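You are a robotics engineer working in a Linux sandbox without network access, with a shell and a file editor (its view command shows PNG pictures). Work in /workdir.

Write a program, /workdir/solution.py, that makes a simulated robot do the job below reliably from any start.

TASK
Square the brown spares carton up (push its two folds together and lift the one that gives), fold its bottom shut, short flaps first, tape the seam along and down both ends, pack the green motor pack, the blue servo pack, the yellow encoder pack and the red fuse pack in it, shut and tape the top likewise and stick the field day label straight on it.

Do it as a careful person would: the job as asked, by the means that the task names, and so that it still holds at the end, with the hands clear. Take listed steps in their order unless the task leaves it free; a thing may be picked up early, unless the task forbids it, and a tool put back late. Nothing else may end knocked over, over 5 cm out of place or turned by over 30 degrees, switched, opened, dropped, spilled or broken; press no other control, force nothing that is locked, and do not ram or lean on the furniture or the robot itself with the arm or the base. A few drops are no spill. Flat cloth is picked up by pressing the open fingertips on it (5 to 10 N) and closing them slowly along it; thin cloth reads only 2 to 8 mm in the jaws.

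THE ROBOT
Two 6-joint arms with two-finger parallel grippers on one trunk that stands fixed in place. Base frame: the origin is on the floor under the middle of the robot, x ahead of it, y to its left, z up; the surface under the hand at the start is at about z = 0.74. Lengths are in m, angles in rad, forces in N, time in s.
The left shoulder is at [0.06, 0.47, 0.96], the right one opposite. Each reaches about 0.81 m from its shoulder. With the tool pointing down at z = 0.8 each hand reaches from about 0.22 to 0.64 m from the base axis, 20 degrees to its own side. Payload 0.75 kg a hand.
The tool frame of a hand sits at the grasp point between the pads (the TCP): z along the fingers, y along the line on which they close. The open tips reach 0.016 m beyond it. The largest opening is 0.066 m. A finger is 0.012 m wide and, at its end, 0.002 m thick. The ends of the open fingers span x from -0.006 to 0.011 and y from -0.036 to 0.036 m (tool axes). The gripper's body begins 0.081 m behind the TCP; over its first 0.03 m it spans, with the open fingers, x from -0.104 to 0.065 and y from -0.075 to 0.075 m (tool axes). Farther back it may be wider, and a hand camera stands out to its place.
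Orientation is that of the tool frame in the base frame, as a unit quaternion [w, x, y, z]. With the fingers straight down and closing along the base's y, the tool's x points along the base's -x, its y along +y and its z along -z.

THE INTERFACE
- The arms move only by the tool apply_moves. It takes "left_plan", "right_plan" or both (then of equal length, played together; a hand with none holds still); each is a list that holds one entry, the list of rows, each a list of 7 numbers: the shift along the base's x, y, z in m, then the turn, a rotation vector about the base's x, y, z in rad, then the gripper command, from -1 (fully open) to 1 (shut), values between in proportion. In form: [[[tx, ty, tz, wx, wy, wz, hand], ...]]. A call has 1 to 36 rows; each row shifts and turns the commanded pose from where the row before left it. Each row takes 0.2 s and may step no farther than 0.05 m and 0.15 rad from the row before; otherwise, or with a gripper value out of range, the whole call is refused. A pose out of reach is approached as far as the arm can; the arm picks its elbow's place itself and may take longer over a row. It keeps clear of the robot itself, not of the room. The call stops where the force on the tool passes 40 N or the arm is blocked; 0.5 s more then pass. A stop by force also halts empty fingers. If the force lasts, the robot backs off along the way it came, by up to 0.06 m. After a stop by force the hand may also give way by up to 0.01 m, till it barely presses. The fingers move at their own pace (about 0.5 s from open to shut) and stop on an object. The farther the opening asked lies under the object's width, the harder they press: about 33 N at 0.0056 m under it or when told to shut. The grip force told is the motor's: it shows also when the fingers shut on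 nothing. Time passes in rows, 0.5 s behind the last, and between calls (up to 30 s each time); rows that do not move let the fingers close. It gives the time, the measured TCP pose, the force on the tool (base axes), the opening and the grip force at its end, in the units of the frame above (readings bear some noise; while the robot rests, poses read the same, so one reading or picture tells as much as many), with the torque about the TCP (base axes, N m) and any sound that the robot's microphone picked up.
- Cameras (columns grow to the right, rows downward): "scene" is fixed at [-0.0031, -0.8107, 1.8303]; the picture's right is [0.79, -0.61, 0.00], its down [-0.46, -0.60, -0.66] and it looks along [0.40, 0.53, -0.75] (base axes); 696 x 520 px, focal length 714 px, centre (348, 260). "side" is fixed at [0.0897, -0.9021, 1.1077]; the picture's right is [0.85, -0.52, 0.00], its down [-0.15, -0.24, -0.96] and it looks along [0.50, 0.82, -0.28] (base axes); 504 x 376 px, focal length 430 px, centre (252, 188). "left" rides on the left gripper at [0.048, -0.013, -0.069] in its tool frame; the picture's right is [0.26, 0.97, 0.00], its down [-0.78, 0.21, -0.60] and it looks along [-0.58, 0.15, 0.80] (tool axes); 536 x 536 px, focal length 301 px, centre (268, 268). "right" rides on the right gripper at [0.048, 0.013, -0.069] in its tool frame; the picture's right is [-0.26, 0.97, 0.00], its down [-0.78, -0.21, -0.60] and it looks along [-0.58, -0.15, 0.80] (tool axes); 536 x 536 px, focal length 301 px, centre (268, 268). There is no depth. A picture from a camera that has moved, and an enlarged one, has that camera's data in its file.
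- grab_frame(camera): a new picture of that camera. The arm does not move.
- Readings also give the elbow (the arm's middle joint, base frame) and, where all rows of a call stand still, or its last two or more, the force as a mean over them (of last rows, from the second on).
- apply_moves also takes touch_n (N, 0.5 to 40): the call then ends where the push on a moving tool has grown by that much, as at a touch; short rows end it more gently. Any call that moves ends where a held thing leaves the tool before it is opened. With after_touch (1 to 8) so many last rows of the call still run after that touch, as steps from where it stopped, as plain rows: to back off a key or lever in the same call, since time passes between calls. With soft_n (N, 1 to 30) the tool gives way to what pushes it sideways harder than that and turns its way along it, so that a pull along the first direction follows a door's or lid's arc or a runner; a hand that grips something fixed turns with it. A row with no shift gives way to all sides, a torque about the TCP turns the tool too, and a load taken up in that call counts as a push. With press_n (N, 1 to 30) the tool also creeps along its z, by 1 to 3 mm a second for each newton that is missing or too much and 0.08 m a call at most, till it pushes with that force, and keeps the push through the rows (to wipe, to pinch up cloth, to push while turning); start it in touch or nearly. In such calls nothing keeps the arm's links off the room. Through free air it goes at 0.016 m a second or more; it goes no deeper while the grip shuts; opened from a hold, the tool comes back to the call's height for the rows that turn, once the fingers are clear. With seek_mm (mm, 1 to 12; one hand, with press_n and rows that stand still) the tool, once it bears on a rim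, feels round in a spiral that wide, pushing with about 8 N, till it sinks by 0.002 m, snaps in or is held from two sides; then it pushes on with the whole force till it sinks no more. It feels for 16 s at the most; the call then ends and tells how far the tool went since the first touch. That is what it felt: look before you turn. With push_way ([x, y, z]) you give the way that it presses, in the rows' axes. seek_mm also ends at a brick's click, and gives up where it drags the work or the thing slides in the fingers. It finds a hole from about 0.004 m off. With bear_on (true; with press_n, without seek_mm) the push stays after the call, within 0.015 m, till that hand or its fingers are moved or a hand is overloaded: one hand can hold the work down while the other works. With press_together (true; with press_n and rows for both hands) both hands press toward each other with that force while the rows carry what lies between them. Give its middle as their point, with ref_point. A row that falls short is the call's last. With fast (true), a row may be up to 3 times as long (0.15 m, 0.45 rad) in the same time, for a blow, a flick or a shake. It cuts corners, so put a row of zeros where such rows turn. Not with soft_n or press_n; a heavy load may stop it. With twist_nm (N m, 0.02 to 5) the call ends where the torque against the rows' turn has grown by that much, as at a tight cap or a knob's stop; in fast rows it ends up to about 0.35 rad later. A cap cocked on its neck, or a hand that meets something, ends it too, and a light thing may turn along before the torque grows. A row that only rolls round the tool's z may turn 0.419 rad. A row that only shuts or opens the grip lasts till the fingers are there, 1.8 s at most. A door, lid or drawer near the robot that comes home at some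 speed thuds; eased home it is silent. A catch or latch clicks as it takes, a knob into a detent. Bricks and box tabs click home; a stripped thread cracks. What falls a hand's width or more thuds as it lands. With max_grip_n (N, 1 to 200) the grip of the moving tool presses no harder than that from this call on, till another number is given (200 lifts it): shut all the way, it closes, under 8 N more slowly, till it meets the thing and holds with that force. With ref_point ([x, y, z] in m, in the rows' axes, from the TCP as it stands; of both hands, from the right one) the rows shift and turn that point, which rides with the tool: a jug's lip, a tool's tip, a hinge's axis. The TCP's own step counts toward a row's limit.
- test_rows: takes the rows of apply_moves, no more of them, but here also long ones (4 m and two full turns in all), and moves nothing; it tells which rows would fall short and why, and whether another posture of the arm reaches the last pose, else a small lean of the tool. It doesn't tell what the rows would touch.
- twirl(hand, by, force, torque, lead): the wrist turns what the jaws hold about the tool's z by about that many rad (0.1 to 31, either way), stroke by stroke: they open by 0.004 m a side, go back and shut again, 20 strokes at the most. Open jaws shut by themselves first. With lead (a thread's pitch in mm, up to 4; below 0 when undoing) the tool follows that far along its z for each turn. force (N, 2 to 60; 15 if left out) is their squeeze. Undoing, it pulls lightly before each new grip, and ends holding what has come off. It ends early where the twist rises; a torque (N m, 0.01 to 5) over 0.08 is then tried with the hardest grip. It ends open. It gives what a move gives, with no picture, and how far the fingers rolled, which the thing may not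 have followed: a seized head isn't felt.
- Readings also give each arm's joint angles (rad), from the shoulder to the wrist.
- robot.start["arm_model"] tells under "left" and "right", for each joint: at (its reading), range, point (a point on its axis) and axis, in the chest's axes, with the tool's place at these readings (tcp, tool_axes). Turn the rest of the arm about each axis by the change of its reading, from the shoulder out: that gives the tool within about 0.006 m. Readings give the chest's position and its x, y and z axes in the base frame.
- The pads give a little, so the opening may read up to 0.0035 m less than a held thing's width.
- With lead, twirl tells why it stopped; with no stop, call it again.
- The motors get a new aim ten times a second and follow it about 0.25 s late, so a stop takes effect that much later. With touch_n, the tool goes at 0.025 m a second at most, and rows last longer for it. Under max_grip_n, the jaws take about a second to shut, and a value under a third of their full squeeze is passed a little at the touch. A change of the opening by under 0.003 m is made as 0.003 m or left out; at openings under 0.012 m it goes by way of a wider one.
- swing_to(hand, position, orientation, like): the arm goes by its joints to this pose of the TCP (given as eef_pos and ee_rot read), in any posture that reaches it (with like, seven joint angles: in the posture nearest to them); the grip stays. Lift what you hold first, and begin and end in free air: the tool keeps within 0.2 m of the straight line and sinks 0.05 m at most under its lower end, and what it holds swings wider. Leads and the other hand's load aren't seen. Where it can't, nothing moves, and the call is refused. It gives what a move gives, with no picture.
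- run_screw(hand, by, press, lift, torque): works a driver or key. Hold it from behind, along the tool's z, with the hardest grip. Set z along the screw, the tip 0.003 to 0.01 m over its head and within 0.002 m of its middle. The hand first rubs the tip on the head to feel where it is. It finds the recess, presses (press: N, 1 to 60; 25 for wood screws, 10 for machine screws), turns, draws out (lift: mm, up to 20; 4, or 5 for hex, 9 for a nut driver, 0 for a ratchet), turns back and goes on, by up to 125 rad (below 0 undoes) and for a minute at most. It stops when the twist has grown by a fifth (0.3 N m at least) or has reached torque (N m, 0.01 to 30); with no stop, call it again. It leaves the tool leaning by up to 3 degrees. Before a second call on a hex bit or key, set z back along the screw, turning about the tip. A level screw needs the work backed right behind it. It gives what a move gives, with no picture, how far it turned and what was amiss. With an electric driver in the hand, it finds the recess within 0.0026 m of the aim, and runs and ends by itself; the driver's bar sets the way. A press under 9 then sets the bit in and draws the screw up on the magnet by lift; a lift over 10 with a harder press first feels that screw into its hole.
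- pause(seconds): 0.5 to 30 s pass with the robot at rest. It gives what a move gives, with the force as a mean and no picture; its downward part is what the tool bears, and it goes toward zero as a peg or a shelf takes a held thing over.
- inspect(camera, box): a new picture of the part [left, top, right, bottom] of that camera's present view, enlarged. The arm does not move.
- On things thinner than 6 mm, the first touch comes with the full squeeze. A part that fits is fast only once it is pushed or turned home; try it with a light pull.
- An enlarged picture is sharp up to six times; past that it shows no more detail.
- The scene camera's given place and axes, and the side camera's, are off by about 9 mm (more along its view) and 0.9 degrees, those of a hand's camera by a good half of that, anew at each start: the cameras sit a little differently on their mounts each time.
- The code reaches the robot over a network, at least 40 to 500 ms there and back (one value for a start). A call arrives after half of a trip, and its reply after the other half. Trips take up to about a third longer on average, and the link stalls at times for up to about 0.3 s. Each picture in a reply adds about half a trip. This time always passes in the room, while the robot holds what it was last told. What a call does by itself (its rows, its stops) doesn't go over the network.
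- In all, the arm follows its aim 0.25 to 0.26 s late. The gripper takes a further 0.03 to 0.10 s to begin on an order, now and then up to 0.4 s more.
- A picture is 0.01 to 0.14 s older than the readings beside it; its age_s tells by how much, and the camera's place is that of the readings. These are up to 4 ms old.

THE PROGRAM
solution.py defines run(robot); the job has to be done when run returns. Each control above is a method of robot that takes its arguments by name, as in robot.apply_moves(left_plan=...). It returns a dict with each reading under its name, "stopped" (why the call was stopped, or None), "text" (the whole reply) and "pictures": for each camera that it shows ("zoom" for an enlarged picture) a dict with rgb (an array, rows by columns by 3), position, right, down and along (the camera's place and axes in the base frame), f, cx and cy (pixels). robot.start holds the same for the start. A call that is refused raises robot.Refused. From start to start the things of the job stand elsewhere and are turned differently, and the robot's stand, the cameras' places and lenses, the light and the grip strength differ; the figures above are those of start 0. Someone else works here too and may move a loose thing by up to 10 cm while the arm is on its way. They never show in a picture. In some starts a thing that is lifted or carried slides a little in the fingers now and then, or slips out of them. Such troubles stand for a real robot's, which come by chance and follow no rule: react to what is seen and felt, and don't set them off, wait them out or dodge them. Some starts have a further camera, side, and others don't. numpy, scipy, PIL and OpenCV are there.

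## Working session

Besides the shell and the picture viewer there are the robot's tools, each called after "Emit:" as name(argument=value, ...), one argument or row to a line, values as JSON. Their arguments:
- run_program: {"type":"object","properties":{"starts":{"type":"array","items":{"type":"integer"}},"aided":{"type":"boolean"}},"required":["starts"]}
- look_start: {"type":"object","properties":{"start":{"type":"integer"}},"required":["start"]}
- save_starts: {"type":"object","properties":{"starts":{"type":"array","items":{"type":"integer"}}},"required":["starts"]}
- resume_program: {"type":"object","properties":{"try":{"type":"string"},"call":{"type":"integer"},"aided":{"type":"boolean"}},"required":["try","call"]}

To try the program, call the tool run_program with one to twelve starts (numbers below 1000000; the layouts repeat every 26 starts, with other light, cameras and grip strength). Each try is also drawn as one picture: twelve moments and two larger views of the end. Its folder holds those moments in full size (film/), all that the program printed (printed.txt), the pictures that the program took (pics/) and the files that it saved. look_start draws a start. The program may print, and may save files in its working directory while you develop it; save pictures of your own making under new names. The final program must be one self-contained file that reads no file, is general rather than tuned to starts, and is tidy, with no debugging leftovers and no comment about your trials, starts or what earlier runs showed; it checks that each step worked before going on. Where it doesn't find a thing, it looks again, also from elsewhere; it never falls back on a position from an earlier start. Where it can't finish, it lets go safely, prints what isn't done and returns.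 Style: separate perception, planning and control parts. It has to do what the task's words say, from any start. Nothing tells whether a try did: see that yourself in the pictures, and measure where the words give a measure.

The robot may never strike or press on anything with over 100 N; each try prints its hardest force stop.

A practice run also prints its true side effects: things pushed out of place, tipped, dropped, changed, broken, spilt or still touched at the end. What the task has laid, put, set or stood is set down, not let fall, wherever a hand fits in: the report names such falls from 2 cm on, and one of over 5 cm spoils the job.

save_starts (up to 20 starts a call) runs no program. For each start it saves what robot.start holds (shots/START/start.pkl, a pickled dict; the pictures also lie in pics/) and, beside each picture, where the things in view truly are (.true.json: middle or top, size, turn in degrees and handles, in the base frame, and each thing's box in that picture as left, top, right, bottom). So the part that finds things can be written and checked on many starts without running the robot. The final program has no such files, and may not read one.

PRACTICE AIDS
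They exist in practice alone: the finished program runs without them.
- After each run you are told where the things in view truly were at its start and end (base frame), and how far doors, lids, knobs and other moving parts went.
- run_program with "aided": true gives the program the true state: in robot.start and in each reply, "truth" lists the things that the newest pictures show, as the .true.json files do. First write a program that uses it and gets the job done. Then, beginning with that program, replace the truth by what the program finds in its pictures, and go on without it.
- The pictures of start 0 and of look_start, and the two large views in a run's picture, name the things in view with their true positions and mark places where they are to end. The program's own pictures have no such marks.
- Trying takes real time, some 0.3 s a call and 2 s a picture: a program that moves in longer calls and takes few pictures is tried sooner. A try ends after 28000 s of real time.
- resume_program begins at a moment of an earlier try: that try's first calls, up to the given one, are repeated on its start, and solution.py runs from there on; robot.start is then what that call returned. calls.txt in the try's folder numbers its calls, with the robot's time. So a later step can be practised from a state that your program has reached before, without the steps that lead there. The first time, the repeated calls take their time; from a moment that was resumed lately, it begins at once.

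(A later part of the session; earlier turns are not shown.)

```bash
cd /workdir; cat src/d_see.py
```

```text
# ======================================================================
# Perception: colours and shapes
# ======================================================================

MAT_COLOUR = vec(112, 140, 139)

# Hue (degrees), its tolerance and the least saturation, in the plane of log(red/green) and log(blue/green).
HUES = {"green": (214, 16, 0.33), "blue": (132, 26, 0.27), "yellow": (275, 12, 0.45), "red": (353, 24, 0.38),
        "brown": (299, 30, 0.17), "orange": (295, 16, 0.62), "mat": (183, 24, 0.09)}


def ramp(values, width):
    return np.clip(0.5 + values / width, 0, 1)


def white_balance(views):
    """The gains that give the mat its usual colour in these pictures of one camera."""
    pixels = np.concatenate([view.rgb[::4, ::4][view.clear[::4, ::4] > 0] for view in views]) + 2.0
    red, blue = np.log(pixels[:, [0, 2]] / pixels[:, [1]]).T
    mat = (np.abs(red + 0.23) < 0.14) & (np.abs(blue) < 0.15) & (pixels[:, 1] > 70)
    return MAT_COLOUR / np.median(pixels[mat], 0) if mat.sum() > 200 else np.ones(3)


class Sight:
    """A placed picture, read as how far each pixel is of each colour."""

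    def __init__(self, view, gains):
        self.view = view
        rgb = (cv2.GaussianBlur(view.rgb.astype(np.float32), (0, 0), 0.7) + 2) * gains.astype(np.float32)
        red, blue = np.log(rgb[..., 0] / rgb[..., 1]), np.log(rgb[..., 2] / rgb[..., 1])
        self.hue, self.saturation = np.degrees(np.arctan2(blue, red)), np.hypot(red, blue)
        self.light = rgb.max(2) / MAT_COLOUR.max()
        self.known = {}

    def colour(self, name):
        if name not in self.known:
            if name == "white":
                share = ramp(0.16 - self.saturation, 0.06) * ramp(self.light - 1.25, 0.2)
            elif name == "bench":
                share = ramp(0.07 - self.saturation, 0.03) * ramp(0.3 - np.abs(self.light - 1.0), 0.1)
            else:
                hue, tolerance, least = HUES[name]
                share = (ramp(tolerance - np.abs(wrap(self.hue - hue, 360)), 8) * ramp(self.saturation - least, least / 2)
                         * ramp(self.light - 0.2, 0.1))
                if name == "mat":
                    share *= ramp(0.42 - self.saturation, 0.06) * ramp(self.light - 0.4, 0.1)
            self.known[name] = (share * self.view.clear).astype(np.float32)
        return self.known[name]

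    def evidence(self, name):
        """From 1 where a thing of this colour shows, to -1 where the table does. Print on it counts half."""
        key = "evidence of " + name
            own, mat = self.colour(name), self.colour("mat")
            if name == "white":
                own = cv2.morphologyEx(own, cv2.MORPH_CLOSE, np.ones((9, 9)))
            elif name in PACKS:
                own = np.maximum(own, 0.5 * enclosed(own > 0.5) * (1 - mat))
            against = np.maximum(np.maximum(mat, 0.5 * self.colour("bench")), 0.25)
            signed = (own - against * np.clip(1 - 2 * own, 0, 1) ** 0.5) * self.view.clear
            self.known[key] = cv2.GaussianBlur(signed.astype(np.float32), (0, 0), 1.3)


def enclosed(mask):
    """The convex hulls of a mask's patches."""
    hulls = np.zeros(mask.shape, np.uint8)
    joined = cv2.morphologyEx(mask.astype(np.uint8), cv2.MORPH_CLOSE, np.ones((5, 5)))
    for outline in cv2.findContours(joined, cv2.RETR_EXTERNAL, cv2.CHAIN_APPROX_SIMPLE)[0]:
        cv2.fillConvexPoly(hulls, cv2.convexHull(outline), 1)
    return hulls


def silhouette(view, pieces):
    """What convex pieces cover in a picture: the slices of their window and a mask of it."""
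    local = [view.pose.inv()(points) for points in pieces]
    outlines = [view.centre + view.f * p[:, :2] / np.maximum(p[:, 2:], 0.004) for p in local if p[:, 2].max() > 0.01]
    every = np.concatenate(outlines or [np.zeros((1, 2))])
    low, high = (np.clip(corner, 0, view.clear.shape[::-1]).astype(int) for corner in (every.min(0), every.max(0) + 2))
    mask = np.zeros((high - low)[::-1], np.uint8)
    if mask.size:
        for outline in outlines:
            cv2.fillConvexPoly(mask, cv2.convexHull(((outline - low) * 16).astype(np.int32)), 1, shift=4)
    return (slice(low[1], high[1]), slice(low[0], high[0])), mask


def covered(sights, pieces, image):
    """The sum over all pictures of image(sight) within the pieces' silhouette."""
    total = 0.0
    for sight in sights:
        window, mask = silhouette(sight.view, pieces)
        if mask.size:
            total += float(np.einsum("ij,ij->", image(sight)[window], mask))
    return total


def share(sights, pieces, image):
    """The mean of image(sight) over the pieces' silhouettes."""
    return covered(sights, pieces, image) / max(covered(sights, pieces, lambda s: s.view.clear.astype(np.float32)), 50)


def best_sights(sights, pieces, count):
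    """The pictures that show most of the pieces."""
    areas = [covered([sight], pieces, lambda s: s.view.clear.astype(np.float32)) for sight in sights]
    return [sights[k] for k in np.argsort(areas)[::-1][:count] if areas[k] > 100]


def climb(score, start, steps, halvings=5):
    """Pattern search for the values with the best score."""
    best, steps = np.array(start, float), np.array(steps, float)
    top = score(best)
    for _ in range(halvings + 1):
        for _ in range(12):
            before = best
            for step in np.diag(steps):
                for trial in (best + step, best - step):
                    if (value := score(trial)) > top:
                        best, top = trial, value
                        break
            if best is before:
                break
            if (value := score(2 * best - before)) > top:
                best, top = 2 * best - before, value
        steps = steps / 2
    return best


def fit_shape(sights, colour, shape, start, steps, count=6):
    """The values for which shape(values), a list of convex pieces, covers the colour best; and how well (0 to 1)."""
    sights = best_sights(sights, shape(start), count)
    values = climb(lambda v: covered(sights, shape(v), lambda s: s.evidence(colour)), start, steps)
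    return values, share(sights, shape(values), lambda s: s.evidence(colour))


# The part of the table that the arms can reach, as a frame and its half sizes.
WORK_AREA = flat_pose(0.48, -0.1, TABLE, 0), 0.28, 0.75


def seen_from_above(sights, points, image):
    """The mean of image(sight) at points over the pictures that show them, and the number of those."""
    total, count = np.zeros(points.shape[:2]), np.zeros(points.shape[:2])
    for sight in sights:
        view = sight.view
        way = view.pose.p - points
        shown = view.sample(points, view.clear) * (way[..., 2] > 0.3 * np.linalg.norm(way, axis=2))
        shown = shown * (way @ view.pose.R[:, 2] < 0)
        total += shown * view.sample(points, image(sight))
        count += shown
    return total / np.maximum(count, 1), count


def likely_places(sights, colour, size, height, count=3, step=0.004):
    """Where a rectangle of this colour may lie at a height over the table: the best (x, y, yaw)."""
    area, half_x, half_y = WORK_AREA
    points = grid(area.shifted(Z * height), half_x, half_y, step)
    mean, shown = seen_from_above(sights, points, lambda s: s.evidence(colour))
    mean = (mean * shown / (shown + 0.5)).astype(np.float32)
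    near = np.minimum(*(np.hypot(points[..., 0] - 0.06, points[..., 1] - y) for y in (0.47, -0.47))) < 0.76
    half = step * round((norm(size[:2]) / 2 + 0.015) / step)
    cells = grid(Pose(), half, half, step)
    yaws, scores = np.radians(np.arange(-90, 90, 7.5)), []
    for yaw in yaws:
        distance = Block(flat_pose(0, 0, 0, yaw), (size[0], size[1], 1)).distance(cells)
        inside, ring = distance < 0, (distance > 0.005) & (distance < 0.015)
        scores.append(cv2.filter2D(mean, -1, inside / inside.sum())
                      - 0.7 * cv2.filter2D(np.maximum(mean, 0), -1, ring / ring.sum()))
    score, turned, places = np.max(scores, 0) * near * (points[..., 0] < 0.7), np.argmax(scores, 0), []
    while len(places) < count and score.max() > 0.1:
        cell = np.unravel_index(score.argmax(), score.shape)
        places.append((*points[cell][:2], yaws[turned[cell]]))
        score[np.linalg.norm(points - points[cell], axis=2) < 0.7 * size[0]] = 0
    return places


# ======================================================================
# Perception: the things. Each finder returns None where the pictures don't show its thing.
# ======================================================================


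def find_pack(sights, name):
    """The pack as a block on the table, on whichever face it lies; the block's x is its longer side."""
    a, b, c = PACKS[name]
    found = []
    for place in likely_places(sights, name, (a, b), c / 2, 5):
        near = best_sights(sights, [standing_on(TABLE, (a, b, c), *place).corners()], 5)
        fits = []
        for size, favour in (((a, b, c), 1.0), ((a, c, b), 0.93), ((b, c, a), 0.9)):
            values, _ = fit_shape(near, name, lambda v: [standing_on(TABLE, size, *v).corners()], place,
                                  (0.006, 0.006, 0.15))
            block = standing_on(TABLE, size, *values)
            fits.append((favour * covered(near, [block.corners()], lambda s: s.evidence(name)), block))
        block = max(fits, key=lambda fit: fit[0])[1]
        quality = share(near, [block.corners()], lambda s: s.evidence(name))
        printed = share(near, [block.corners()], lambda s: s.view.clear * ramp(0.3 - s.saturation, 0.1)
                        * ramp(s.light - 0.6, 0.2) * (1 - s.colour("mat")))
        if quality > 0.3 and printed > 0.1:
            found.append((quality, block))
    return max(found, key=lambda fit: fit[0])[1] if found else None


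def find_flat_carton(sights):
    """The frame of the flat carton. The slits between its upper flaps tell which way round it lies."""
    def frame(v):
        return flat_pose(*v[:2], TABLE, v[2]) * Pose((-SHORT / 2, 0, 0))

    def fitted(start):
        return fit_shape(sights, "brown", lambda v: sleeve(frame(v), FLAT), start, (0.008, 0.008, 0.06), 8)

    for place in likely_places(sights, "brown", (LONG + SHORT, TALL + 2 * FLAP), 0.005, 2, 0.008):
        values, quality = fitted(place)
        if quality > 0.7:
            values = min((values, values + Z * math.pi), key=lambda v: slit_light(sights, frame(v)))
            return frame(fitted(values)[0])
    return None


def slit_light(sights, frame):
    darkest = []
    for y in (-0.09, 0.09):
        points = grid(frame * Pose((SHORT - LONG / 2, y, 0.01)), 0.012, 0.02, 0.001)
        mean, shown = seen_from_above(sights, points, lambda s: s.light)
        if shown.min() > 0:
            darkest.append(mean.mean(0).min() / np.median(mean))
    return min(darkest, default=1.0)


def find_sleeve(sights, frame):
    """The lying carton near a frame: its frame and the angle of its short walls."""
    shape = lambda v: sleeve(flat_pose(*v[:2], TABLE, v[2]), v[3])
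    fits = [fit_shape(sights, "brown", shape, (*frame.p[:2], frame.yaw, rad(a)), (0.012, 0.012, 0.08, 0.2))
            for a in (20, 85)]
    values, quality = max(fits, key=lambda fit: covered(sights, shape(fit[0]), lambda s: s.evidence("brown")))
    return (flat_pose(*values[:2], TABLE, values[2]), values[3]) if quality > 0.6 else None


def find_carton(sights, guess):
    """The standing carton near a guess. Flaps that its outline doesn't show keep their guessed angles."""
    def carton(v):
        return Carton(flat_pose(*v[:2], TABLE, v[2]), guess.inverted, np.minimum(v[3:], math.pi / 2))

    values, quality = fit_shape(sights, "brown", lambda v: [block.corners() for block in carton(v).blocks()],
                                (*guess.frame.p[:2], guess.frame.yaw, *guess.flaps), (0.012, 0.012, 0.08) + (0.15,) * 4)
    return carton(values) if quality > 0.6 else None


def gun_red_parts(frame):
    return [drum(frame, *GUN_HUB[:2], 0.0365, 0.026, 0.027), gun_handle(frame).corners()]


def find_gun(sights):
    """The frame of the lying tape gun, from its red hub and handle."""
    shape = lambda v: gun_red_parts(flat_pose(*v[:2], TABLE + GUN_LEVEL, v[2]) * Pose(-GUN_HUB))
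    found = []
    for x, y, _ in likely_places(sights, "red", (0.065, 0.065), GUN_LEVEL + 0.026, 4):
        roll = [drum(Pose((x, y, TABLE)), 0, 0, 0.054, 0, 0.054)]
        near = best_sights(sights, roll, 6)
        if share(near, roll, lambda s: s.colour("orange")) > 0.25:
            yaw = max(np.radians(range(0, 360, 6)),
                      key=lambda yaw: covered(near, shape((x, y, yaw)), lambda s: s.colour("red")))
            found.append(fit_shape(near, "red", shape, (x, y, yaw), (0.004, 0.004, 0.05)))
    values, quality = max(found, key=lambda fit: fit[1], default=(None, 0))
    return flat_pose(*values[:2], TABLE + GUN_LEVEL, values[2]) * Pose(-GUN_HUB) if quality > 0.45 else None


def find_label(sights):
    """The frame of the label on its feeder, whose dark top shows beyond the label's stuck end."""
    level = TABLE + FEEDER_HEIGHT
    found = []
    for place in likely_places(sights, "white", LABEL, FEEDER_HEIGHT, 5):
        (x, y, yaw), quality = fit_shape(sights, "white", lambda v: [standing_on(level, LABEL, *v).corners()], place,
                                         (0.004, 0.004, 0.08))
        for frame in (flat_pose(x, y, level, yaw + k) for k in (0, math.pi)):
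            beyond = grid(frame * Pose((0.068, 0, 0)), 0.012, 0.025, 0.004)
            dark = seen_from_above(sights, beyond, lambda s: ramp(0.7 - s.light, 0.2))[0].mean()
            if quality > 0.45 and dark > 0.6:
                found.append((quality + dark, frame))
    return max(found, key=lambda fit: fit[0])[1] if found else None


def table_edge(sights):
    """The x of the table's front edge."""
    points = grid(flat_pose(0.32, -0.1, TABLE, 0), 0.14, 0.35, 0.002)
    mat = seen_from_above(sights, points, lambda s: s.colour("mat"))[0] > 0.3
    return float(np.percentile(points[0, mat.argmax(1), 0][mat.any(1)], 30))


def clutter(sights, edge, known, step=0.01):
    """Points that fill whatever stands on the table besides the known blocks: the room that no picture sees through."""
    area, half_x, half_y = WORK_AREA
    ground = grid(area, half_x, half_y, step / 2)
    bare = lambda s: np.maximum(s.colour("mat"), s.colour("bench"))
    taken = (seen_from_above(sights, ground, bare)[0] < 0.3) & (ground[..., 0] > edge + 0.012)
    for block in known:
        taken &= block.distance(np.dstack([ground[..., :2], np.full(taken.shape, block.pose.p[2])])) > 0.012
    taken = cv2.morphologyEx(taken.astype(np.uint8), cv2.MORPH_OPEN, np.ones((2, 2)))
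    columns, points = ground[::2, ::2][taken[::2, ::2] > 0][None], []
    for height in np.arange(0, 0.4, step):
        if columns.size:
            points.append(columns[0] + Z * height)
            mat, count = seen_from_above(sights, columns + Z * (height + step), lambda s: s.colour("mat"))
            bench, _ = seen_from_above(sights, columns + Z * (height + step), lambda s: s.colour("bench"))
            columns = columns[:, (count * (mat + 0.3 * bench))[0] < 0.8]
    return np.concatenate(points or [np.zeros((1, 3))])
```

```bash
cd /workdir; cat src/f_rig.py src/y_dev.py
```

```text
# ======================================================================
# Control: moving the arms
# ======================================================================

MAX_GAP = 0.066
ROW_TIME = 0.2


class Arm:
    """One arm: turns true tool poses into commands that make up for its offsets, sag and friction."""

    def __init__(self, side, start):
        self.side = side
        self.model = ArmModel(start["arm_model"][side], np.array(start["chest position"], float))
        self.offsets = np.zeros(6)  # true joint angles less the readings
        self.jaws = -1.0
        self.update(start)
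        self.hold()

    def update(self, reply):
        w, x, y, z = reply[self.side + "_ee_rot"]
        self.reported = Pose(reply[self.side + "_eef_pos"], Rotation.from_quat([x, y, z, w]).as_matrix())
        self.read = np.array(reply[self.side + "_joint angles"], float)[self.model.used]
        self.force = np.array(reply[self.side + "_ft_force"], float)
        self.gap = float(reply[self.side + "_finger_gap"])

    @property
    def q(self):
        return self.read + self.offsets

    @property
    def pose(self):
        return self.model.chain(self.q)[0]

    def hold(self):
        """Take over the robot's own state after a stop: it aims at where it stands."""
        self.aim, self.sent, self.wanted = self.pose, self.reported, self.read
        self.lead, self.trim = np.zeros(6), np.zeros(6)

    def track(self, poses):
        track = self.model.follow(poses, self.q)
        if track is None or min(self.model.room(q - self.offsets) for q in track) < 0.01:
            raise Trouble("a move of the %s arm is out of reach" % self.side)
        return track

    def row(self, pose, q):
        wanted = q - self.offsets + self.model.give(q, pose.load) + self.trim
        self.lead = np.clip(self.lead + 10 * (wanted - self.wanted), -JOINT_FRICTION, JOINT_FRICTION)
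        command = self.model.chain(wanted + self.lead)[0]
        step = np.r_[command.p - self.sent.p, to_rotvec(command.R @ self.sent.R.T)]
        step[:3] *= min(1.0, 0.0495 / max(norm(step[:3]), 1e-9))
        step[3:] *= min(1.0, 0.149 / max(norm(step[3:]), 1e-9))
        self.sent = Pose(self.sent.p + step[:3], from_rotvec(step[3:]) @ self.sent.R)
        self.aim, self.wanted = pose, wanted
        return [float(v) for v in step] + [self.jaws]

    def posture(self, pose):
        """The joint angles for a pose that are nearest the present ones and clear of the limits."""
        options = [q for q in self.model.solve(pose) if self.model.room(q - self.offsets) > 0.03]
        if not options:
            raise Trouble("a pose of the %s arm is out of reach" % self.side)
        return min(options, key=lambda q: np.abs(q - self.q).max() + 3 * (q[4] < 0))


class Rig:
    """Both arms. Goals are true tool poses, given as {side: pose or list of poses}."""

    def __init__(self, robot):
        self.robot = robot
        self.arms = {s: Arm(s, robot.start) for s in SIDES}

    def __getitem__(self, side):
        return self.arms[side]

    def note(self, reply):
        for arm in self.arms.values():
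            arm.update(reply)
        return reply

    def jump(self, side, q):
        """Let the robot go to these joint angles by its own way; its aim is known from then on."""
        arm = self[side]
        pose = arm.model.chain(q - arm.offsets)[0]
        x, y, z, w = Rotation.from_matrix(pose.R).as_quat()
        like = np.zeros(7)
        like[arm.model.used] = q - arm.offsets
        self.note(self.robot.swing_to(hand=side, position=pose.p.tolist(), orientation=[w, x, y, z],
                                      like=like.tolist()))
        arm.hold()
        arm.aim, arm.sent, arm.wanted = arm.model.chain(q)[0], pose, q - arm.offsets

    def take_over(self, side):
        self.jump(side, self[side].q)

    def play(self, paths, **options):
        """Send each hand's poses, one a row. Returns why the robot stopped, or None."""
        tracks = {s: list(zip(poses, self[s].track(poses))) for s, poses in paths.items()}
        for first in range(0, max(len(t) for t in tracks.values()), 36):
            plans = {s + "_plan": [[self[s].row(*step) for step in t[first:first + 36]]] for s, t in tracks.items()}
            reply = self.note(self.robot.apply_moves(**plans, **options))
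            if reply["stopped"]:
                for side in tracks:
                    self[side].hold()
                return reply["stopped"]
        return None

    def go(self, paths, speed=0.15, spin=0.6, jaws=None, **options):
        """Move through waypoints along straight lines; the hands reach their n-th waypoints together."""
        for side, gap in (jaws or {}).items():
            self[side].jaws = float(np.clip(1 - 2 * gap / MAX_GAP, -1, 1))
        paths = {s: [self[s].aim] + (p if isinstance(p, list) else [p]) for s, p in paths.items()}
        legs = max(len(p) for p in paths.values()) - 1
        paths = {s: p + [p[-1]] * (legs + 1 - len(p)) for s, p in paths.items()}
        steps = {s: [] for s in paths}
        for i in range(legs):
            seconds = 0.0
            for s, p in paths.items():
                distance, angle = p[i].gap(p[i + 1])
                seconds = max(seconds, distance / speed, angle / spin, norm(p[i + 1].load - p[i].load) / 20)
                if distance > 0.05:
                    self[s].trim = np.zeros(6)
            rows = max(1, math.ceil(seconds / ROW_TIME - 1e-6))
            for s, p in paths.items():
                steps[s] += [p[i].toward(p[i + 1], k / rows) for k in range(1, rows + 1)]
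        return self.play(steps, **options)

    def set_jaws(self, gaps, **options):
        return self.go({s: self[s].aim for s in gaps}, jaws=gaps, **options)

    def settle(self, sides, tolerance=0.0015, tries=2):
        """In free air, bring the hands onto their aims by making up for what the joints still miss."""
        for _ in range(tries):
            late = [self[s] for s in sides if self[s].pose.gap(self[s].aim)[0] > tolerance]
            for arm in late:
                arm.trim = arm.trim + np.clip(arm.track([arm.aim])[0] - arm.q, -0.03, 0.03)
            if late:
                self.play({arm.side: [arm.aim] for arm in late})

    def swing(self, goals, speed=0.2, spin=0.6):
        """Go by the joints to a pose, or to the start of a path in a posture that suits the whole of it."""
        ends = {}
        for side, goal in goals.items():
            arm, path = self[side], goal if isinstance(goal, list) else [goal]
            here = arm.track([arm.aim])[0]
            margin, there = arm.model.rate(path, here)
            if margin < 0:
                raise Trouble("a move of the %s arm is out of reach" % side)
            arm.trim = np.zeros(6)
            if here[4] * there[4] < 0:
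                self.jump(side, there)
                here = there
            ends[side] = here, there, path[0]
        rows = 1
        for side, (a, b, _) in ends.items():
            probe = [self[side].model.chain(a + (b - a) * k / 12)[0] for k in range(13)]
            for u, v in zip(probe, probe[1:]):
                distance, angle = u.gap(v)
                rows = max(rows, math.ceil(12 * max(distance / speed, angle / spin) / ROW_TIME))
        return self.play({s: [self[s].model.chain(a + (b - a) * k / rows)[0] for k in range(1, rows)] + [goal]
                          for s, (a, b, goal) in ends.items()})

    def pause(self, seconds):
        self.note(self.robot.pause(seconds=seconds))


# ---------------------------------------------------------------- development helpers
import pickle, json, os
np.set_printoptions(precision=4, suppress=True, linewidth=170)


class Tap:
    """Wraps the robot; logs every call and keeps the newest truth."""
    def __init__(self, robot):
        self._r = robot; self.start = robot.start; self.Refused = robot.Refused
        self.truth = {}; self.n = 0; self.k = 0; self.rig = None; self.last = robot.start; self.log = open('log.txt', 'w'); self.recs = []
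        self._take(robot.start)
    def _take(self, r):
        self.fresh = set()
        for t in r.get('truth') or []:
            k = t['name'].replace('brown spares ', ''); self.truth[k] = t; self.fresh.add(k)
        if 'left_eef_pos' in r: self.last = r
    def __getattr__(self, name):
        f = getattr(self._r, name)
        def call(**k):
            r = f(**k); self.n += 1; self._take(r)
            o = {a: b for a, b in k.items() if not a.endswith('_plan')}
            n = [(a[0], len(b[0])) for a, b in k.items() if a.endswith('_plan')]
            s = '%d %s %s %s t=%s stop=%s' % (self.n, name, n, o, self.last.get('time_s'), r.get('stopped'))
            if 'left_eef_pos' in r:
                for h in SIDES:
                    s += ' | %s p%s f%s m%s g%s/%s' % (h[0], r[h + '_eef_pos'], r[h + '_ft_force'], r[h + '_moment'], r[h + '_finger_gap'], r[h + '_finger_force'])
                extra = [l for l in r['text'].split('\n') if not l.startswith(('left', 'right', 'time_s', 'chest', 'truth'))]
                if extra: s += ' || ' + '; '.join(extra)[:300]
            self.log.write(s + '\n'); self.log.flush()
            pics = {c: {a: (b.tolist() if hasattr(b, 'tolist') else b) for a, b in p.items() if a != 'rgb'} for c, p in (r.get('pictures') or {}).items()}
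            with open('recs.jsonl', 'a') as fo:
                fo.write(json.dumps({'n': self.n, 'who': ''.join(a for a, b in n), 'call': name, 'opts': str(o), 'pics': pics, 'truth': r.get('truth'), 'stop': r.get('stopped'),
                                     'arm': {h: dict(aim=[a.aim.p.tolist(), a.aim.R.tolist(), a.aim.load.tolist()], sent=[a.sent.p.tolist(), a.sent.R.tolist()], jaws=a.jaws, **{k: getattr(a, k).tolist() for k in ('wanted', 'lead', 'trim', 'offsets')}) for h, a in self.rig.arms.items()} if self.rig else None,
                                     'read': {a: b for a, b in self.last.items() if a.startswith(('left_', 'right_', 'time_s'))}}) + '\n')
            return r
        return call


def show(rig, tag='', sides=SIDES):
    s = tag
    for h in sides:
        m = rig[h].pose; a = rig[h].aim
        s += ' |%s p%s e%s r%s f%s g%.1f' % (h[0], m.p.round(3), ((m.p - a.p) * 1000).round(0), np.degrees(to_rotvec(m.R @ a.R.T)).round(0), rig[h].force.round(0), rig[h].gap * 1000)
    print(s)


def cstate(tap, tag=''):
    T = tap.truth; s = tag
    if 'carton' in T and 'carton' in tap.fresh:
        c = T['carton']; s += ' body %s y%s t%s' % (c['centre'], c['yaw'], c['tilt'])
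    if 'carton inside' in T: s += ' in %s y%s' % (T['carton inside']['top'], T['carton inside']['yaw'])
    for k in sorted(T):
        if 'now' in T[k] and k in tap.fresh:
            s += ' %s=%d' % (''.join(w[0] for w in k.split()[1:3]), T[k]['now'])
    print(s)


def snap(tap, name, cam='scene', centre=None, size=0.5):
    """Saves a picture, enlarged about a point if one is given."""
    if centre is None:
        p = tap.grab_frame(camera=cam)['pictures'][cam]
    else:
        c = tap.cams[cam]; d = np.array(centre) - c['position']; z = d @ c['along']
        u, v = c['cx'] + c['f'] * (d @ c['right']) / z, c['cy'] + c['f'] * (d @ c['down']) / z
        W, H = 2 * c['cx'], 2 * c['cy']; w = min(W, c['f'] * size / z) / 2; h = w * H / W
        u = min(max(u, w), W - w); v = min(max(v, h), H - h)
        p = tap.inspect(camera=cam, box=[int(u - w), int(v - h), int(u + w), int(v + h)])['pictures']['zoom']
    im = np.ascontiguousarray(p['rgb'][..., ::-1]); im = (255 * (im / 255.) ** 0.75).astype(np.uint8)
    cv2.putText(im, name, (5, 20), 0, 0.7, (0, 255, 255), 2)
    tap.k += 1
    cv2.imwrite('s_%03d_%s.png' % (tap.k, name), im)
    return p


def begin(robot, frm=None, usecal=True):
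    """frm = 'RUN:CALL' when resuming."""
    import glob
    recs = []
    if frm:
        d, n = frm.split(':'); d = glob.glob('/workdir/runs/%s*' % d)[0]; n = int(n)
        first = pickle.load(open(d + '/first.pkl', 'rb')) if glob.glob(d + '/first.pkl') else pickle.load(open('/workdir/shots/%d/start.pkl' % int(d.split('start')[1]), 'rb'))
        recs = [r for r in map(json.loads, open(d + '/recs.jsonl')) if r['n'] <= n]
        for k, v in list(recs[-1]['read'].items()) + list(first.items()): robot.start.setdefault(k, v)
    else:
        first = robot.start
    pickle.dump(first, open('first.pkl', 'wb'))
    with open('recs.jsonl', 'w') as fo:
        for r in recs: fo.write(json.dumps(r) + '\n')
    tap = Tap(robot); rig = tap.rig = Rig(tap); tap.cams = first['pictures']; tap.first = first
    if frm:
        tap.n = n; now = tap.truth; tap.truth = {}; tap._take({'truth': first.get('truth')})
        for r in recs: tap._take(r)
        tap.truth.update(now)
        r = [r for r in recs if r['call'] in ('apply_moves', 'swing_to')][-1]
        for h in SIDES:
            a = rig[h]
            if 'arm' in r:
                o = r['arm'][h]; a.jaws = o['jaws']; a.offsets = np.array(o['offsets']); a.sent = Pose(*o['sent']); a.aim = Pose(o['aim'][0], o['aim'][1], np.array(o['aim'][2]))
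                for k in ('wanted', 'lead', 'trim'): setattr(a, k, np.array(o[k]))
                if r['stop'] and h[0] in r.get('who', 'lr'): a.hold()
            else: a.jaws = r['aim'][h][2]
    tap.st = int((d if frm else os.getcwd()).split('start')[-1].split('_')[0]) if 'start' in (d if frm else os.getcwd()) else 25
    if (not frm or 'arm' not in r) and usecal:
        x = pickle.load(open('/workdir/cal/%d.pkl' % tap.st, 'rb'))['x']
        for h, k in (('left', 0), ('right', 12)): rig[h].offsets = x[k:k + 6].copy(); rig.take_over(h)
    return tap, rig


def at(R,tip,p): return Pose(np.array(p)-R@np.array(tip,float),R)
def body(tap):
    T=tap.truth['carton inside']; y=rad(T['yaw']); R=turn(Z,y)
    return Pose(vec(T['top'][0],T['top'][1],0.74)+R@vec(0,0.045,0),R)
TIP=vec(0.0025,0,0.016)
def down(yaw): return axes_zy(-Z,heading(yaw))
CAM_P = {'left': vec(0.048, -0.013, -0.069), 'right': vec(0.048, 0.013, -0.069)}
CAM_A = {'left': unit(vec(-0.58, 0.15, 0.80)), 'right': unit(vec(-0.58, -0.15, 0.80))}
def hsnap(tap, name, side, centre, size):
    """Hand camera, enlarged about a point."""
    c = tap.grab_frame(camera=side)['pictures'][side]; tap.cams = dict(tap.cams); tap.cams[side] = c
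    return snap(tap, name, side, centre, size)


def dev_look(rig, side, eye, target, floor=0.80):
    """The reachable tool pose that puts the camera at eye looking at target, with the hand highest."""
    a = unit(np.array(target) - eye); A = axes_zx(vec(-0.25, CAM_A[side][1] * 0.3, 0.97), X); best = None; now = rig[side].q; m = rig[side].model
    for k in range(36):
        R = turn(a, rad(10 * k)) @ axes_zx(a, vec(1, 0.1, 0.01)) @ A.T; P = Pose(eye - R @ CAM_P[side], R)
        low = P(np.array([[0, .036, .016], [0, -.036, .016], [-.104, 0, -.1], [0, .075, -.08], [0, -.075, -.08], [-.104, 0, -.15], [0, 0, -.22]]))[:, 2].min()
        for q in m.solve(P):
            if m.room(q) > 0.1 and q[4] > 0.1 and low > floor:
                c = np.abs(q - now).max()
                if best is None or c < best[0]: best = c, P
    return best[1]


def tr(tap, name, key='centre'):
    return np.array(tap.truth['carton ' + name][key], float)
def box(tap):
    """Standing carton from truth: origin on the table under its middle, x across (away from robot), y along (to the left)."""
    T = tap.truth['carton inside']; return flat_pose(T['top'][0], T['top'][1], 0.74, wrap(rad(T['yaw'] + 90), math.pi))
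def flaps(tap, end):
    return ' '.join('%s=%s%s' % (w[0], tap.truth['carton %s %s flap' % (w, end)]['now'], '' if 'carton %s %s flap' % (w, end) in tap.fresh else '?') for w in ('left', 'right', 'front', 'back') if 'carton %s %s flap' % (w, end) in tap.truth)


def cview(tap, side, centre=None, size=0.3):
    """Calibrated hand-camera view (dev calibration file)."""
    c = pickle.load(open('/workdir/cal/%d.pkl' % tap.st, 'rb')); k = 12 * SIDES.index(side); x = c['x']
    P = tap.rig[side].pose * Pose(*c['mount'][side]) * Pose(x[k + 6:k + 9], from_rotvec(x[k + 9:k + 12]))
    v = View(tap.grab_frame(camera=side)['pictures'][side], P)
    if centre is not None:
        u = v.project(np.array(centre)); w = min(268, v.f * size / 2 / norm(centre - P.p)); u = np.clip(u, w, 536 - w)
        z = View(tap.inspect(camera=side, box=[int(u[0] - w), int(u[1] - w), int(u[0] + w), int(u[1] + w)])['pictures']['zoom'])
        z.pose = P * v.given.inv() * z.given; v = z
    tap.k += 1; pickle.dump(dict(rgb=v.rgb, f=v.f, centre=v.centre, p=v.pose.p, R=v.pose.R), open('v_%03d.pkl' % tap.k, 'wb'))
    return v
def save(tap, name, rgb):
    im = np.ascontiguousarray(rgb[..., ::-1]); cv2.putText(im, name, (5, 20), 0, 0.7, (0, 255, 255), 2); tap.k += 1
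    cv2.imwrite('s_%03d_%s.png' % (tap.k, name), im)
def loadv(fn):
    d = pickle.load(open(fn, 'rb')); v = View.__new__(View); v.rgb = d['rgb']; v.f = d['f']; v.centre = d['centre']; v.pose = Pose(d['p'], d['R']); v.size = vec(*v.rgb.shape[1::-1]); return v


ROLLER = vec(0.1415, -0.0505, 0)
def grasp(beta, u=-0.04, k=-1):
    b = rad(beta); return Pose((u, -0.018, -0.008), axes_zx(vec(math.sin(b), 0, -math.cos(b)), k * vec(math.cos(b), 0, math.sin(b))))
def gun(p, al, t=Y):
    a = rad(al); u = -math.cos(a) * t - math.sin(a) * Z; v = -math.sin(a) * t + math.cos(a) * Z
    return at(np.column_stack([u, v, np.cross(u, v)]), ROLLER, p)
def gunstate(tap, g, tag=''):
    """In-hand error of the gun from truth."""
    a = tap.rig['right']; tap.grab_frame(camera='right'); t = tap.truth['red tape gun']; G = a.pose * g.inv()
    c, h = G.inv()(np.array(t['centre'])), G.inv()(np.array(t['handles'][0])); d = c - h
    print(tag, 'gun c', (c * 1000).round(), 'pitch %.1f pry %.1f' % (math.degrees(math.atan2(d[2], d[0])), math.degrees(math.atan2(d[1], d[0]) - math.atan2(0.0173, 0.0937))), 'gap', a.gap, 'm', tap.last['right_moment'], 'f', a.force, '' if 'red tape gun' in tap.fresh else 'stale', tap.n)


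def lean(az, tau):
    """Tool leaning back toward az by tau; jaws close across."""
    b = heading(az); return axes_zx(-b * math.sin(tau) - Z * math.cos(tau), b * math.cos(tau) - Z * math.sin(tau))
def tapes(tap):
    for k, t in tap.truth.items():
        if 'tape' in k and 'roll' not in k and k in tap.fresh: print('   ', k, {a: b for a, b in t.items() if a not in ('name', 'box')})
SG = {'left': 1, 'right': -1}
def fork(s, c, yaw, roll, out=0.0, F=0.0):
    e = heading(yaw + math.pi / 2); o = e * SG[s]
    R = turn(e, roll) @ lean(bearing(o), rad(90 - 10 * math.cos(roll)))
    return at(R, TIP, c + o * (0.1135 + out)).pushing(-o * F)
def carry_path(s, c0, yaw0, c1, yaw1, r0, roll, zc, F):
    hi0, hi1 = vec(*c0[:2], zc), vec(*c1[:2], zc)
    return [fork(s, c0, yaw0, r0, 0, F)] + [fork(s, hi0 + (hi1 - hi0) * k, yaw0 + (yaw1 - yaw0) * k, r0 + roll * k, 0, F) for k in np.linspace(0, 1, 9)] + [fork(s, c1, yaw1, r0 + roll, 0, F)]
def box2(tap):
    """Standing carton from its wall truths."""
    k = next((k for k in ('carton left wall', 'carton right wall', 'carton back wall') if k in tap.fresh), 'carton left wall'); t = tap.truth[k]
    c, p = np.array(t['centre']), np.array(t['pivot']); d = unit(c - p); n = np.cross(t['axis'], d)
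    C = c + n * (0.0768 if 'back' in k else 0.1118); yaw = bearing(d) + (math.pi / 2 if 'back' in k else 0)
    return flat_pose(C[0], C[1], 0.74, wrap(yaw, math.pi))
def bst(tap, tag, end='top'):
    tap.grab_frame(camera='scene'); B = box2(tap); print(tag, flaps(tap, end), B.p[:2].round(3), round(math.degrees(B.yaw), 1), tap.n); return B
def dcarry(rig, B, B1, h=0.085):
    c0, c1 = B((0, 0, h)), B1((0, 0, h - 0.002)); zc = c0[2] + 0.02
    P = {s: [fork(s, c0 + Z * 0.17, B.yaw, 0, 0.04), fork(s, c0, B.yaw, 0, 0.025)] + carry_path(s, c0, B.yaw, c1, B1.yaw, 0, 0, zc, 7) for s in SIDES}
    rig.set_jaws({s: 0.045 for s in SIDES}); rig.swing(P); rig.go({s: P[s][1] for s in SIDES}); rig.settle(SIDES)
    rig.go({s: [fork(s, c0, B.yaw, 0, 0.003), P[s][2]] for s in SIDES}, speed=0.05)
    rig.go({s: P[s][3:] for s in SIDES}, speed=0.06, spin=0.4)
    rig.go({s: [fork(s, c1, B1.yaw, 0, 0.025), fork(s, c1 + Z * 0.17, B1.yaw, 0, 0.04)] for s in SIDES}, speed=0.1)
SIZE = {'green motor pack': (0.096, 0.042, 0.040), 'blue servo pack': (0.062, 0.046, 0.034), 'yellow encoder pack': (0.054, 0.048, 0.038), 'red fuse pack': (0.066, 0.038, 0.024)}
def ppose(tap, n):
    t = tap.truth[n]; return flat_pose(*t['centre'], rad(t['yaw']))
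def pgrip(n, off=0.0, tilt=0.0, depth=0.016):
    return at(turn(Y, tilt) @ axes_zx(-Z, X), TIP, vec(off, 0, SIZE[n][2] / 2 - depth))
def dpick(rig, s, n, P, g, lift=0.1):
    opts = [P, P * Pose(R=turn(Z, math.pi))]; P = min(opts, key=lambda P: abs(wrap(P.yaw - bearing(rig[s].model.shoulder - P.p)))); G = P * g
    back = unit((rig[s].model.shoulder - G.p) * vec(1, 1, 0)); hi = G.shifted(Z * lift + back * 0.03)
    rig.set_jaws({s: 0.066}); rig.swing({s: [hi, G]}); rig.go({s: G.shifted(Z * 0.03)}); rig.settle([s]); rig.go({s: G}, speed=0.06); rig.set_jaws({s: SIZE[n][1] - 0.006})
    print(n, 'gap', rig[s].gap); rig.go({s: [G.shifted(Z * 0.05), hi]}, speed=0.1)
def dplace(rig, s, n, P, g, lift=0.1, play=0.008, back=0.03):
    G = P * g; back = back * unit((rig[s].model.shoulder - G.p) * vec(1, 1, 0)); hi = G.shifted(Z * lift + back)
    rig.swing({s: [hi, G]}); rig.go({s: G.shifted(Z * 0.05)}, speed=0.08); rig.settle([s]); rig.go({s: G}, speed=0.04); show(rig, n, [s]); rig.set_jaws({s: SIZE[n][1] + play}); rig.go({s: [G.shifted(Z * 0.04), hi]}, speed=0.1)
SH = vec(0.006, 0, 0)
def short(B, H, s, th, r=0.036, dz=0, F=0):
    ey = B.R[:, 1]; t = rad(th); k = SG[s]; R = lean(bearing(k * ey), rad(33 if k > 0 else 28))
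    return at(R, TIP, B((0, k * (0.112 - r * math.sin(t) + 0.006 * math.cos(t)), H + r * math.cos(t) + 0.004 * math.sin(t) + dz))).pushing(F * (-k * ey * math.cos(t) - Z * math.sin(t)))
def long(B, H, s, th, dz=0, F=0, da=0):
    ex, ey = B.R[:, 0], B.R[:, 1]; t = rad(th); k = SG[s]; R = lean(bearing(k * ey), rad(55 if k > 0 else 35))
    u = max(t, 0); a = 0.077 - 0.075 * math.sin(t) + 0.017 * math.sin(u) + 0.010 * math.cos(u) + da; z = H + 0.075 * math.cos(t) - 0.017 * math.cos(u) + 0.006 * math.sin(u) + dz
    return at(R, TIP, B((k * a, 0.05 - k * 0.012, z))).pushing(F * (-k * ex * math.cos(u) - Z * math.sin(u)))
def lgrip(pitch, k, depth=0.018):
    """Tool in the label's frame (x along it, away from the free end)."""
    p = rad(pitch); return at(axes_zx(vec(math.cos(p), 0, -math.sin(p)), k * Y), TIP, vec(-0.0465 + depth, 0, -depth * math.tan(p) * 0.5))
```

```bash
cd /workdir; for f in s1 e12 e13 e15 e17 e22 e28; do echo "#### $f"; cat exp/$f.py; done
```

```text
#### s1
SURVEY=[((.36,.34,1.08),(.38,.33),0),((.25,.35,1.05),(.45,.3),-30),((.30,.20,1.15),(.58,0),0),((.36,.14,1.12),(.42,-.12),0),((.40,.18,1.10),(.40,.14),0),((.50,.22,.98),(.56,.08),0),((.50,.32,1.0),(.42,.12),-70),((.42,.12,.95),(.44,.05),-110),((.34,.13,.97),(.50,.16),-60),((.28,.28,.96),(.44,.15),70),((.44,.15,1.0),(.38,.10),100),((.46,.40,1.04),(.45,.2),120),((.36,.55,1.08),(.44,.58),20)]
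def run(robot):
    tap,rig=begin(robot,usecal=False); shots=[]
    def P(h,i):
        p,t,r=SURVEY[i]; k=SG[h]; m=rig[h].model
        p=vec(*p)*(1,k,1); t=vec(t[0],k*t[1],.74); z=unit(t-p); return Pose(p,turn(z,k*rad(r))@axes_zx(z,(m.shoulder-p)*(1,1,0)))
    def shoot(c):
        p=tap.grab_frame(camera=c)['pictures'][c]; shots.append(dict(camera=c,pic=p,read=rig[c].read if c in SIDES else None,reported=(rig[c].reported.p,rig[c].reported.R) if c in SIDES else None))
    for h in SIDES: rig.take_over(h)
    n=len(SURVEY)
    for i in range(n):
        rig.swing({'left':P('left',i),'right':P('right',n-1-i)},speed=0.24,spin=0.7)
        for h in SIDES: shoot(h)
        if i in (0,n-1): shoot('scene')
    pickle.dump(shots,open('shots.pkl','wb')); print(tap.last['time_s'])
#### e12
def run(robot):
    tap,rig=begin(robot,'017:70'); tip=vec(0,0,0.016); dry=robot.start.get('dry')
    B=body(tap); e=B.R[:,0]; ang=lambda: tap.truth['carton left wall']['now']
    def st(tag):
        print(tag,(B.inv()(rig.read('left')(tip))*1000).round(),(B.inv()(rig.read('right')(tip))*1000).round(),rig.force('left').round(),rig.force('right').round(),ang(),tap.truth['carton inside']['top'],tap.n)
    RL=rig.aim['left'].R; RR=rig.aim['right'].R
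    def L(F): return rig.leaning('left',at(RL,tip,B((-0.110,0,-0.004))),e*F-Z*7)
    def Rr(th,F,dz=0):
        t=rad(th); R=turn(B.R[:,1],-rad(min(th,60)*0.3))@RR
        return rig.leaning('right',at(R,tip,B((0.106+0.15*math.cos(t),0,0.003+0.15*math.sin(t)+dz))),-e*F)
    rig.go({'right':rig.aim['right'].shifted(Z*0.006)},speed=0.03); st('up')
    rig.go({'left':L(4),'right':Rr(2,3)},speed=0.04); st('touch')
    rig.go({'left':L(14),'right':Rr(2,14)},speed=0.04); st('push')
    for th,F in ((8,14),(15,10),(30,6),(50,4),(70,3),(90,3)):
        rig.go({'left':L(F),'right':Rr(th,F)},speed=0.05); st(th)
        if th in (30,90): snap(tap,'th%d'%th,'side',B((0.08,0,0.07)),0.45)
    a=rig.aim['right']
    rig.go({'right':a.shifted(e*0.08)},speed=0.06); st('free'); tap.pause(seconds=3); st('3s'); snap(tap,'free','side',B((0.08,0,0.07)),0.45)
#### e13
def run(robot):
    tap,rig=begin(robot,'021:80'); tip=vec(0,0,0.016); dry=robot.start.get('dry')
    B=body(tap); e=B.R[:,0]; ang=lambda: tap.truth['carton right wall']['now']
    def st(tag):
        print(tag,(B.inv()(rig.read('right')(tip))*1000).round(),rig.force('right').round(),ang(),tap.truth['carton inside']['top'],tap.truth['carton inside']['yaw'],tap.n)
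    RR=rig.aim['right'].R; print(rig.aim['right'](tip),B.inv()(rig.aim['right'](tip)))
    def Rr(th,dr=0,dx=0):
        t=rad(th); return at(RR,tip,B((0.104+dx+(0.15+dr)*math.cos(t),0,0.005+(0.15+dr)*math.sin(t))))
    rig.go({'right':rig.aim['right'].shifted(-Z*0.014-e*0.006)},speed=0.03); st('press')
    a=rig.aim['left']; rig.go({'left':[a.shifted(-e*0.02+Z*0.03),a.shifted(-e*0.16+Z*0.12)]}); st('left away')
    for top in (148,160,170):
        t0=93 if dry or top==148 else ang()
        if top>148:
            B=B if dry else body(tap)
            if t0<65: break
            rig.go({'right':[Rr(t0,0.03,-0.01),Rr(t0,-0.008,-0.01)]},speed=0.06); st('on')
        dx=0 if top==148 else -0.01
        rig.go({'right':[Rr(t,-0.012,dx) for t in np.linspace(t0,top,6)[1:]]},speed=0.06); st(top)
        snap(tap,'th%d'%top,'side',B((0.0,0,0.07)),0.45)
        rig.go({'right':[Rr(t,-0.012,dx) for t in np.linspace(top,90,6)[1:]]},speed=0.06); st('back')
        rig.go({'right':Rr(90,0.03,dx)},speed=0.06); st('free'); tap.pause(seconds=2); st('2s')
#### e15
def run(robot):
    tap,rig=begin(robot,'024:99'); dry=robot.start.get('dry'); tip=vec(0.0025,0,0.016)
    B=body(tap); e=B.R[:,0]; f=B.R[:,1]; c=B((0,0,0.079))
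    sg={'left':-1,'right':1}
    def grip(s,c,R,out,F=0):
        pitch=rad(15)*max(0,R[2,2])
        P=at(R@axes_zx(-sg[s]*e-Z*math.tan(pitch),-Z),tip,c+R@(sg[s]*e*(0.1135+out)))
        return rig.leaning(s,P,-sg[s]*F*(R@e)) if F else P
    I=np.eye(3)
    rig.jaws={'left':-0.2,'right':-0.2}
    rig.go({s:rig.aim[s].shifted(Z*(1.0-rig.aim[s].p[2])) for s in SIDES})
    rig.swing({s:grip(s,c+Z*0.14,I,0.03) for s in SIDES}); print([rig.joints(s) for s in SIDES])
    rig.go({s:grip(s,c,I,0.03) for s in SIDES}); show(rig)
    rig.go({s:[grip(s,c,I,0.003),grip(s,c,I,0,7)] for s in SIDES},speed=0.05); show(rig); cstate(tap)
    snap(tap,'clamp')
    c2=vec(0.43,-0.15,0.74+0.126)
    Rk=lambda k: turn(Z,(rad(-90)-B.yaw)*k)@turn(e,-rad(90)*k)
    rig.go({s:[grip(s,c+Z*0.07,I,0,7)]+[grip(s,(c+Z*0.07)*(1-k)+(c2+Z*0.03)*k,Rk(k),0,7) for k in np.linspace(0,1,7)[1:]] for s in SIDES},speed=0.08,spin=0.5); show(rig); cstate(tap)
    snap(tap,'turned')
    rig.go({s:grip(s,c2-Z*0.004,Rk(1),0,7) for s in SIDES},speed=0.04); show(rig); cstate(tap)
    rig.go({s:grip(s,c2-Z*0.004,Rk(1),0.03) for s in SIDES},speed=0.05); show(rig); cstate(tap)
    rig.go({s:grip(s,c2+Z*0.17,Rk(1),0.04) for s in SIDES}); print([rig.joints(s) for s in SIDES])
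    snap(tap,'stand'); snap(tap,'stand','side'); print(tap.n)
    for k,t in tap.truth.items():
        if k.startswith('carton'): print(k,{a:b for a,b in t.items() if a in('centre','pivot','now','axis','top','yaw','tilt')})
#### e17
def run(robot):
    tap,rig=begin(robot,'034:151'); tip=vec(0.0025,0,0.016)
    B=box(tap); ex,ey=B.R[:,0],B.R[:,1]; sg={'left':1,'right':-1}; H=0.177
    def st(tag):
        tap.grab_frame(camera='scene'); show(rig,tag); print('   ',flaps(tap,'bottom'),tap.truth['carton inside']['top'],tap.truth['carton inside']['yaw'],tap.truth['carton left wall']['now'],tap.n)
    def tilted(s,tilt):
        k=sg[s]; return axes_zx(-k*ey*math.sin(tilt)-Z*math.cos(tilt),k*ey*math.cos(tilt)-Z*math.sin(tilt))
    def long(s,th,r=0.058,dz=0,F=0):
        t=rad(th); k=-sg[s]; R=tilted(s,rad(57 if s=='left' else 35))
        return at(R,tip,B((k*(0.077-r*math.sin(t)+0.010*math.cos(t)),0,H+r*math.cos(t)+0.006*math.sin(t)+dz))).pushing(F*(-k*ex*math.cos(t)-Z*math.sin(t)))
    rig.go({s:rig[s].aim.shifted(Z*0.09+ey*sg[s]*0.05) for s in SIDES},jaws={s:0.0 for s in SIDES})
    rig.go({s:long(s,-22,dz=0.06) for s in SIDES}); print([rig[s].q for s in SIDES]); show(rig)
    rig.go({s:long(s,-18) for s in SIDES}); st('at'); snap(tap,'at','scene',B((0,0,0.2)),0.6)
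    a=-18
    for b in (20,45,70,90):
        rig.go({s:[long(s,t,F=6*min(1,max(0,t/53))) for t in np.linspace(a,b,4)[1:]] for s in SIDES},speed=0.05); st(str(b)); a=b
        if b==45 and tap.truth['carton front bottom flap']['now']<25 and not robot.start.get('dry'): return
        if b in (45,90): snap(tap,'long%d'%b,'scene',B((0,0,0.2)),0.6)
    rig.go({s:long(s,90,F=9) for s in SIDES}); st('press'); rig.pause(2)
    rig.go({'left':[long('left',70),long('left',40),long('left',40,dz=0.04)]},speed=0.08); st('free'); snap(tap,'free','side',B((0,0,0.2)),0.6)
    R=tilted('left',rad(55)); P=lambda x,z: at(R,tip,B((x,0.04,H+z)))
    rig.go({'left':P(-0.018,0.09)},jaws={'left':0.066})
    rig.go({'left':[P(-0.018,0.03),P(0,0.006).pushing(-Z*15)]},speed=0.05); st('hold')
    rig.go({'right':long('right',90,dz=0.05)},speed=0.08); st('alone')
    snap(tap,'hold','scene',B((0,0,0.2)),0.6); snap(tap,'hold','side',B((0,0,0.2)),0.6)
#### e22
def run(robot):
    tap,rig=begin(robot,'028:129'); tip=vec(0.0025,0,0.016)
    B=box(tap); ex,ey=B.R[:,0],B.R[:,1]; sg={'left':1,'right':-1}; H=0.173
    def st(tag):
        tap.grab_frame(camera='scene'); show(rig,tag); print('   ',flaps(tap,'bottom'),tap.truth['carton inside']['top'],tap.truth['carton inside']['yaw'],tap.truth['carton left wall']['now'],tap.n)
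    def short(s,th,r=0.036,dz=0,F=0):
        t=rad(th); k=sg[s]; tilt=rad(33 if k>0 else 28)
        R=axes_zx(-k*ey*math.sin(tilt)-Z*math.cos(tilt),k*ey*math.cos(tilt)-Z*math.sin(tilt))
        return at(R,tip,B((0,k*(0.112-r*math.sin(t)+0.006*math.cos(t)),H+r*math.cos(t)+0.004*math.sin(t)+dz))).pushing(F*(-k*ey*math.cos(t)-Z*math.sin(t)))
    rig.go({s:short(s,55) for s in SIDES},jaws={s:0.02 for s in SIDES}); st('at')
    for top,hold in ((125,10),(150,3),(150,15)):
        rig.go({s:[short(s,t,F=8*min(1,(t-55)/50)) for t in np.linspace(55,top,6)[1:]] for s in SIDES},speed=0.04); st(str(top))
        rig.pause(hold); snap(tap,'short','side',B((0,0,0.22)),0.4)
        rig.go({s:[short(s,100),short(s,55)] for s in SIDES},speed=0.08); st('free')
    rig.pause(10); st('10s')
#### e28
def run(robot):
    tap,rig=begin(robot,'043:181'); sg={'left':1,'right':-1}; H=0.177; B=box(tap); dry=robot.start.get('dry')
    def st(tag):
        tap.grab_frame(camera='scene'); print(tag,flaps(tap,'bottom'),tap.truth['carton inside']['top'],tap.truth['carton inside']['yaw'],rig['left'].q.round(2),rig['right'].q.round(2),tap.n)
    def clamp(s,B,out,dz=0,F=0):
        e=B.R[:,1]*sg[s]; return at(lean(bearing(e),rad(80)),TIP,B((0,0,0.135+dz))+e*(0.1135+out)).pushing(-e*F)
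    B2=flat_pose(0.43,-0.19,0.74,rad(30))
    rig.go({s:clamp(s,B,0.03,0.14) for s in SIDES})
    rig.swing({s:[clamp(s,B,0.03,0.14),clamp(s,B,0),clamp(s,B2,0),clamp(s,B2,0.03,0.14)] for s in SIDES}); st('over')
    rig.go({s:clamp(s,B,0.02) for s in SIDES})
    rig.go({s:[clamp(s,B,0.003),clamp(s,B,0,0,7)] for s in SIDES},speed=0.05)
    rig.go({s:[clamp(s,B,0,0.02,7),clamp(s,B2,0,0.02,7),clamp(s,B2,0,-0.002,7)] for s in SIDES},speed=0.06,spin=0.3); st('moved')
    rig.go({s:[clamp(s,B2,0.02),clamp(s,B2,0.03,0.14)] for s in SIDES},speed=0.1); st('off')
    B=B2 if dry else box(tap); t=B.R[:,1]
    P=lambda z: at(lean(bearing(t)-rad(15),rad(55)),TIP,B((0,0.04,H+z)))
    rig.set_jaws({'left':0.066}); rig.swing({'left':[P(0.12),P(0)]})
    rig.go({'left':P(0.05)}); rig.go({'left':P(0.006).pushing(-Z*15)},speed=0.05); st('hold')
    a=rig['right']; G=flat_pose(0.544,-0.566,0.769,rad(10)); g=grasp(31,-0.037)
    rig.swing({'right':(G*g).shifted(Z*0.15)}); rig.set_jaws({'right':0.05}); rig.go({'right':(G*g).shifted(Z*0.04)}); rig.settle(['right'])
    rig.go({'right':G*g},speed=0.05); rig.set_jaws({'right':0})
    rig.go({'right':(G*g).shifted(Z*0.2)},speed=0.1); gunstate(tap,g,'up')
    rig.swing({'right':[gun(B((0,s,h)),al,t)*g for s,h,al in ((-0.17,0.14,60),(-0.12,0.2,60),(0,0.19,60),(0.125,0.19,30),(0.128,0.13,30))]},spin=0.4); gunstate(tap,g); st('gun')
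    snap(tap,'upright','scene',B((0,-0.1,0.2)),0.7); print(tap.n)
```

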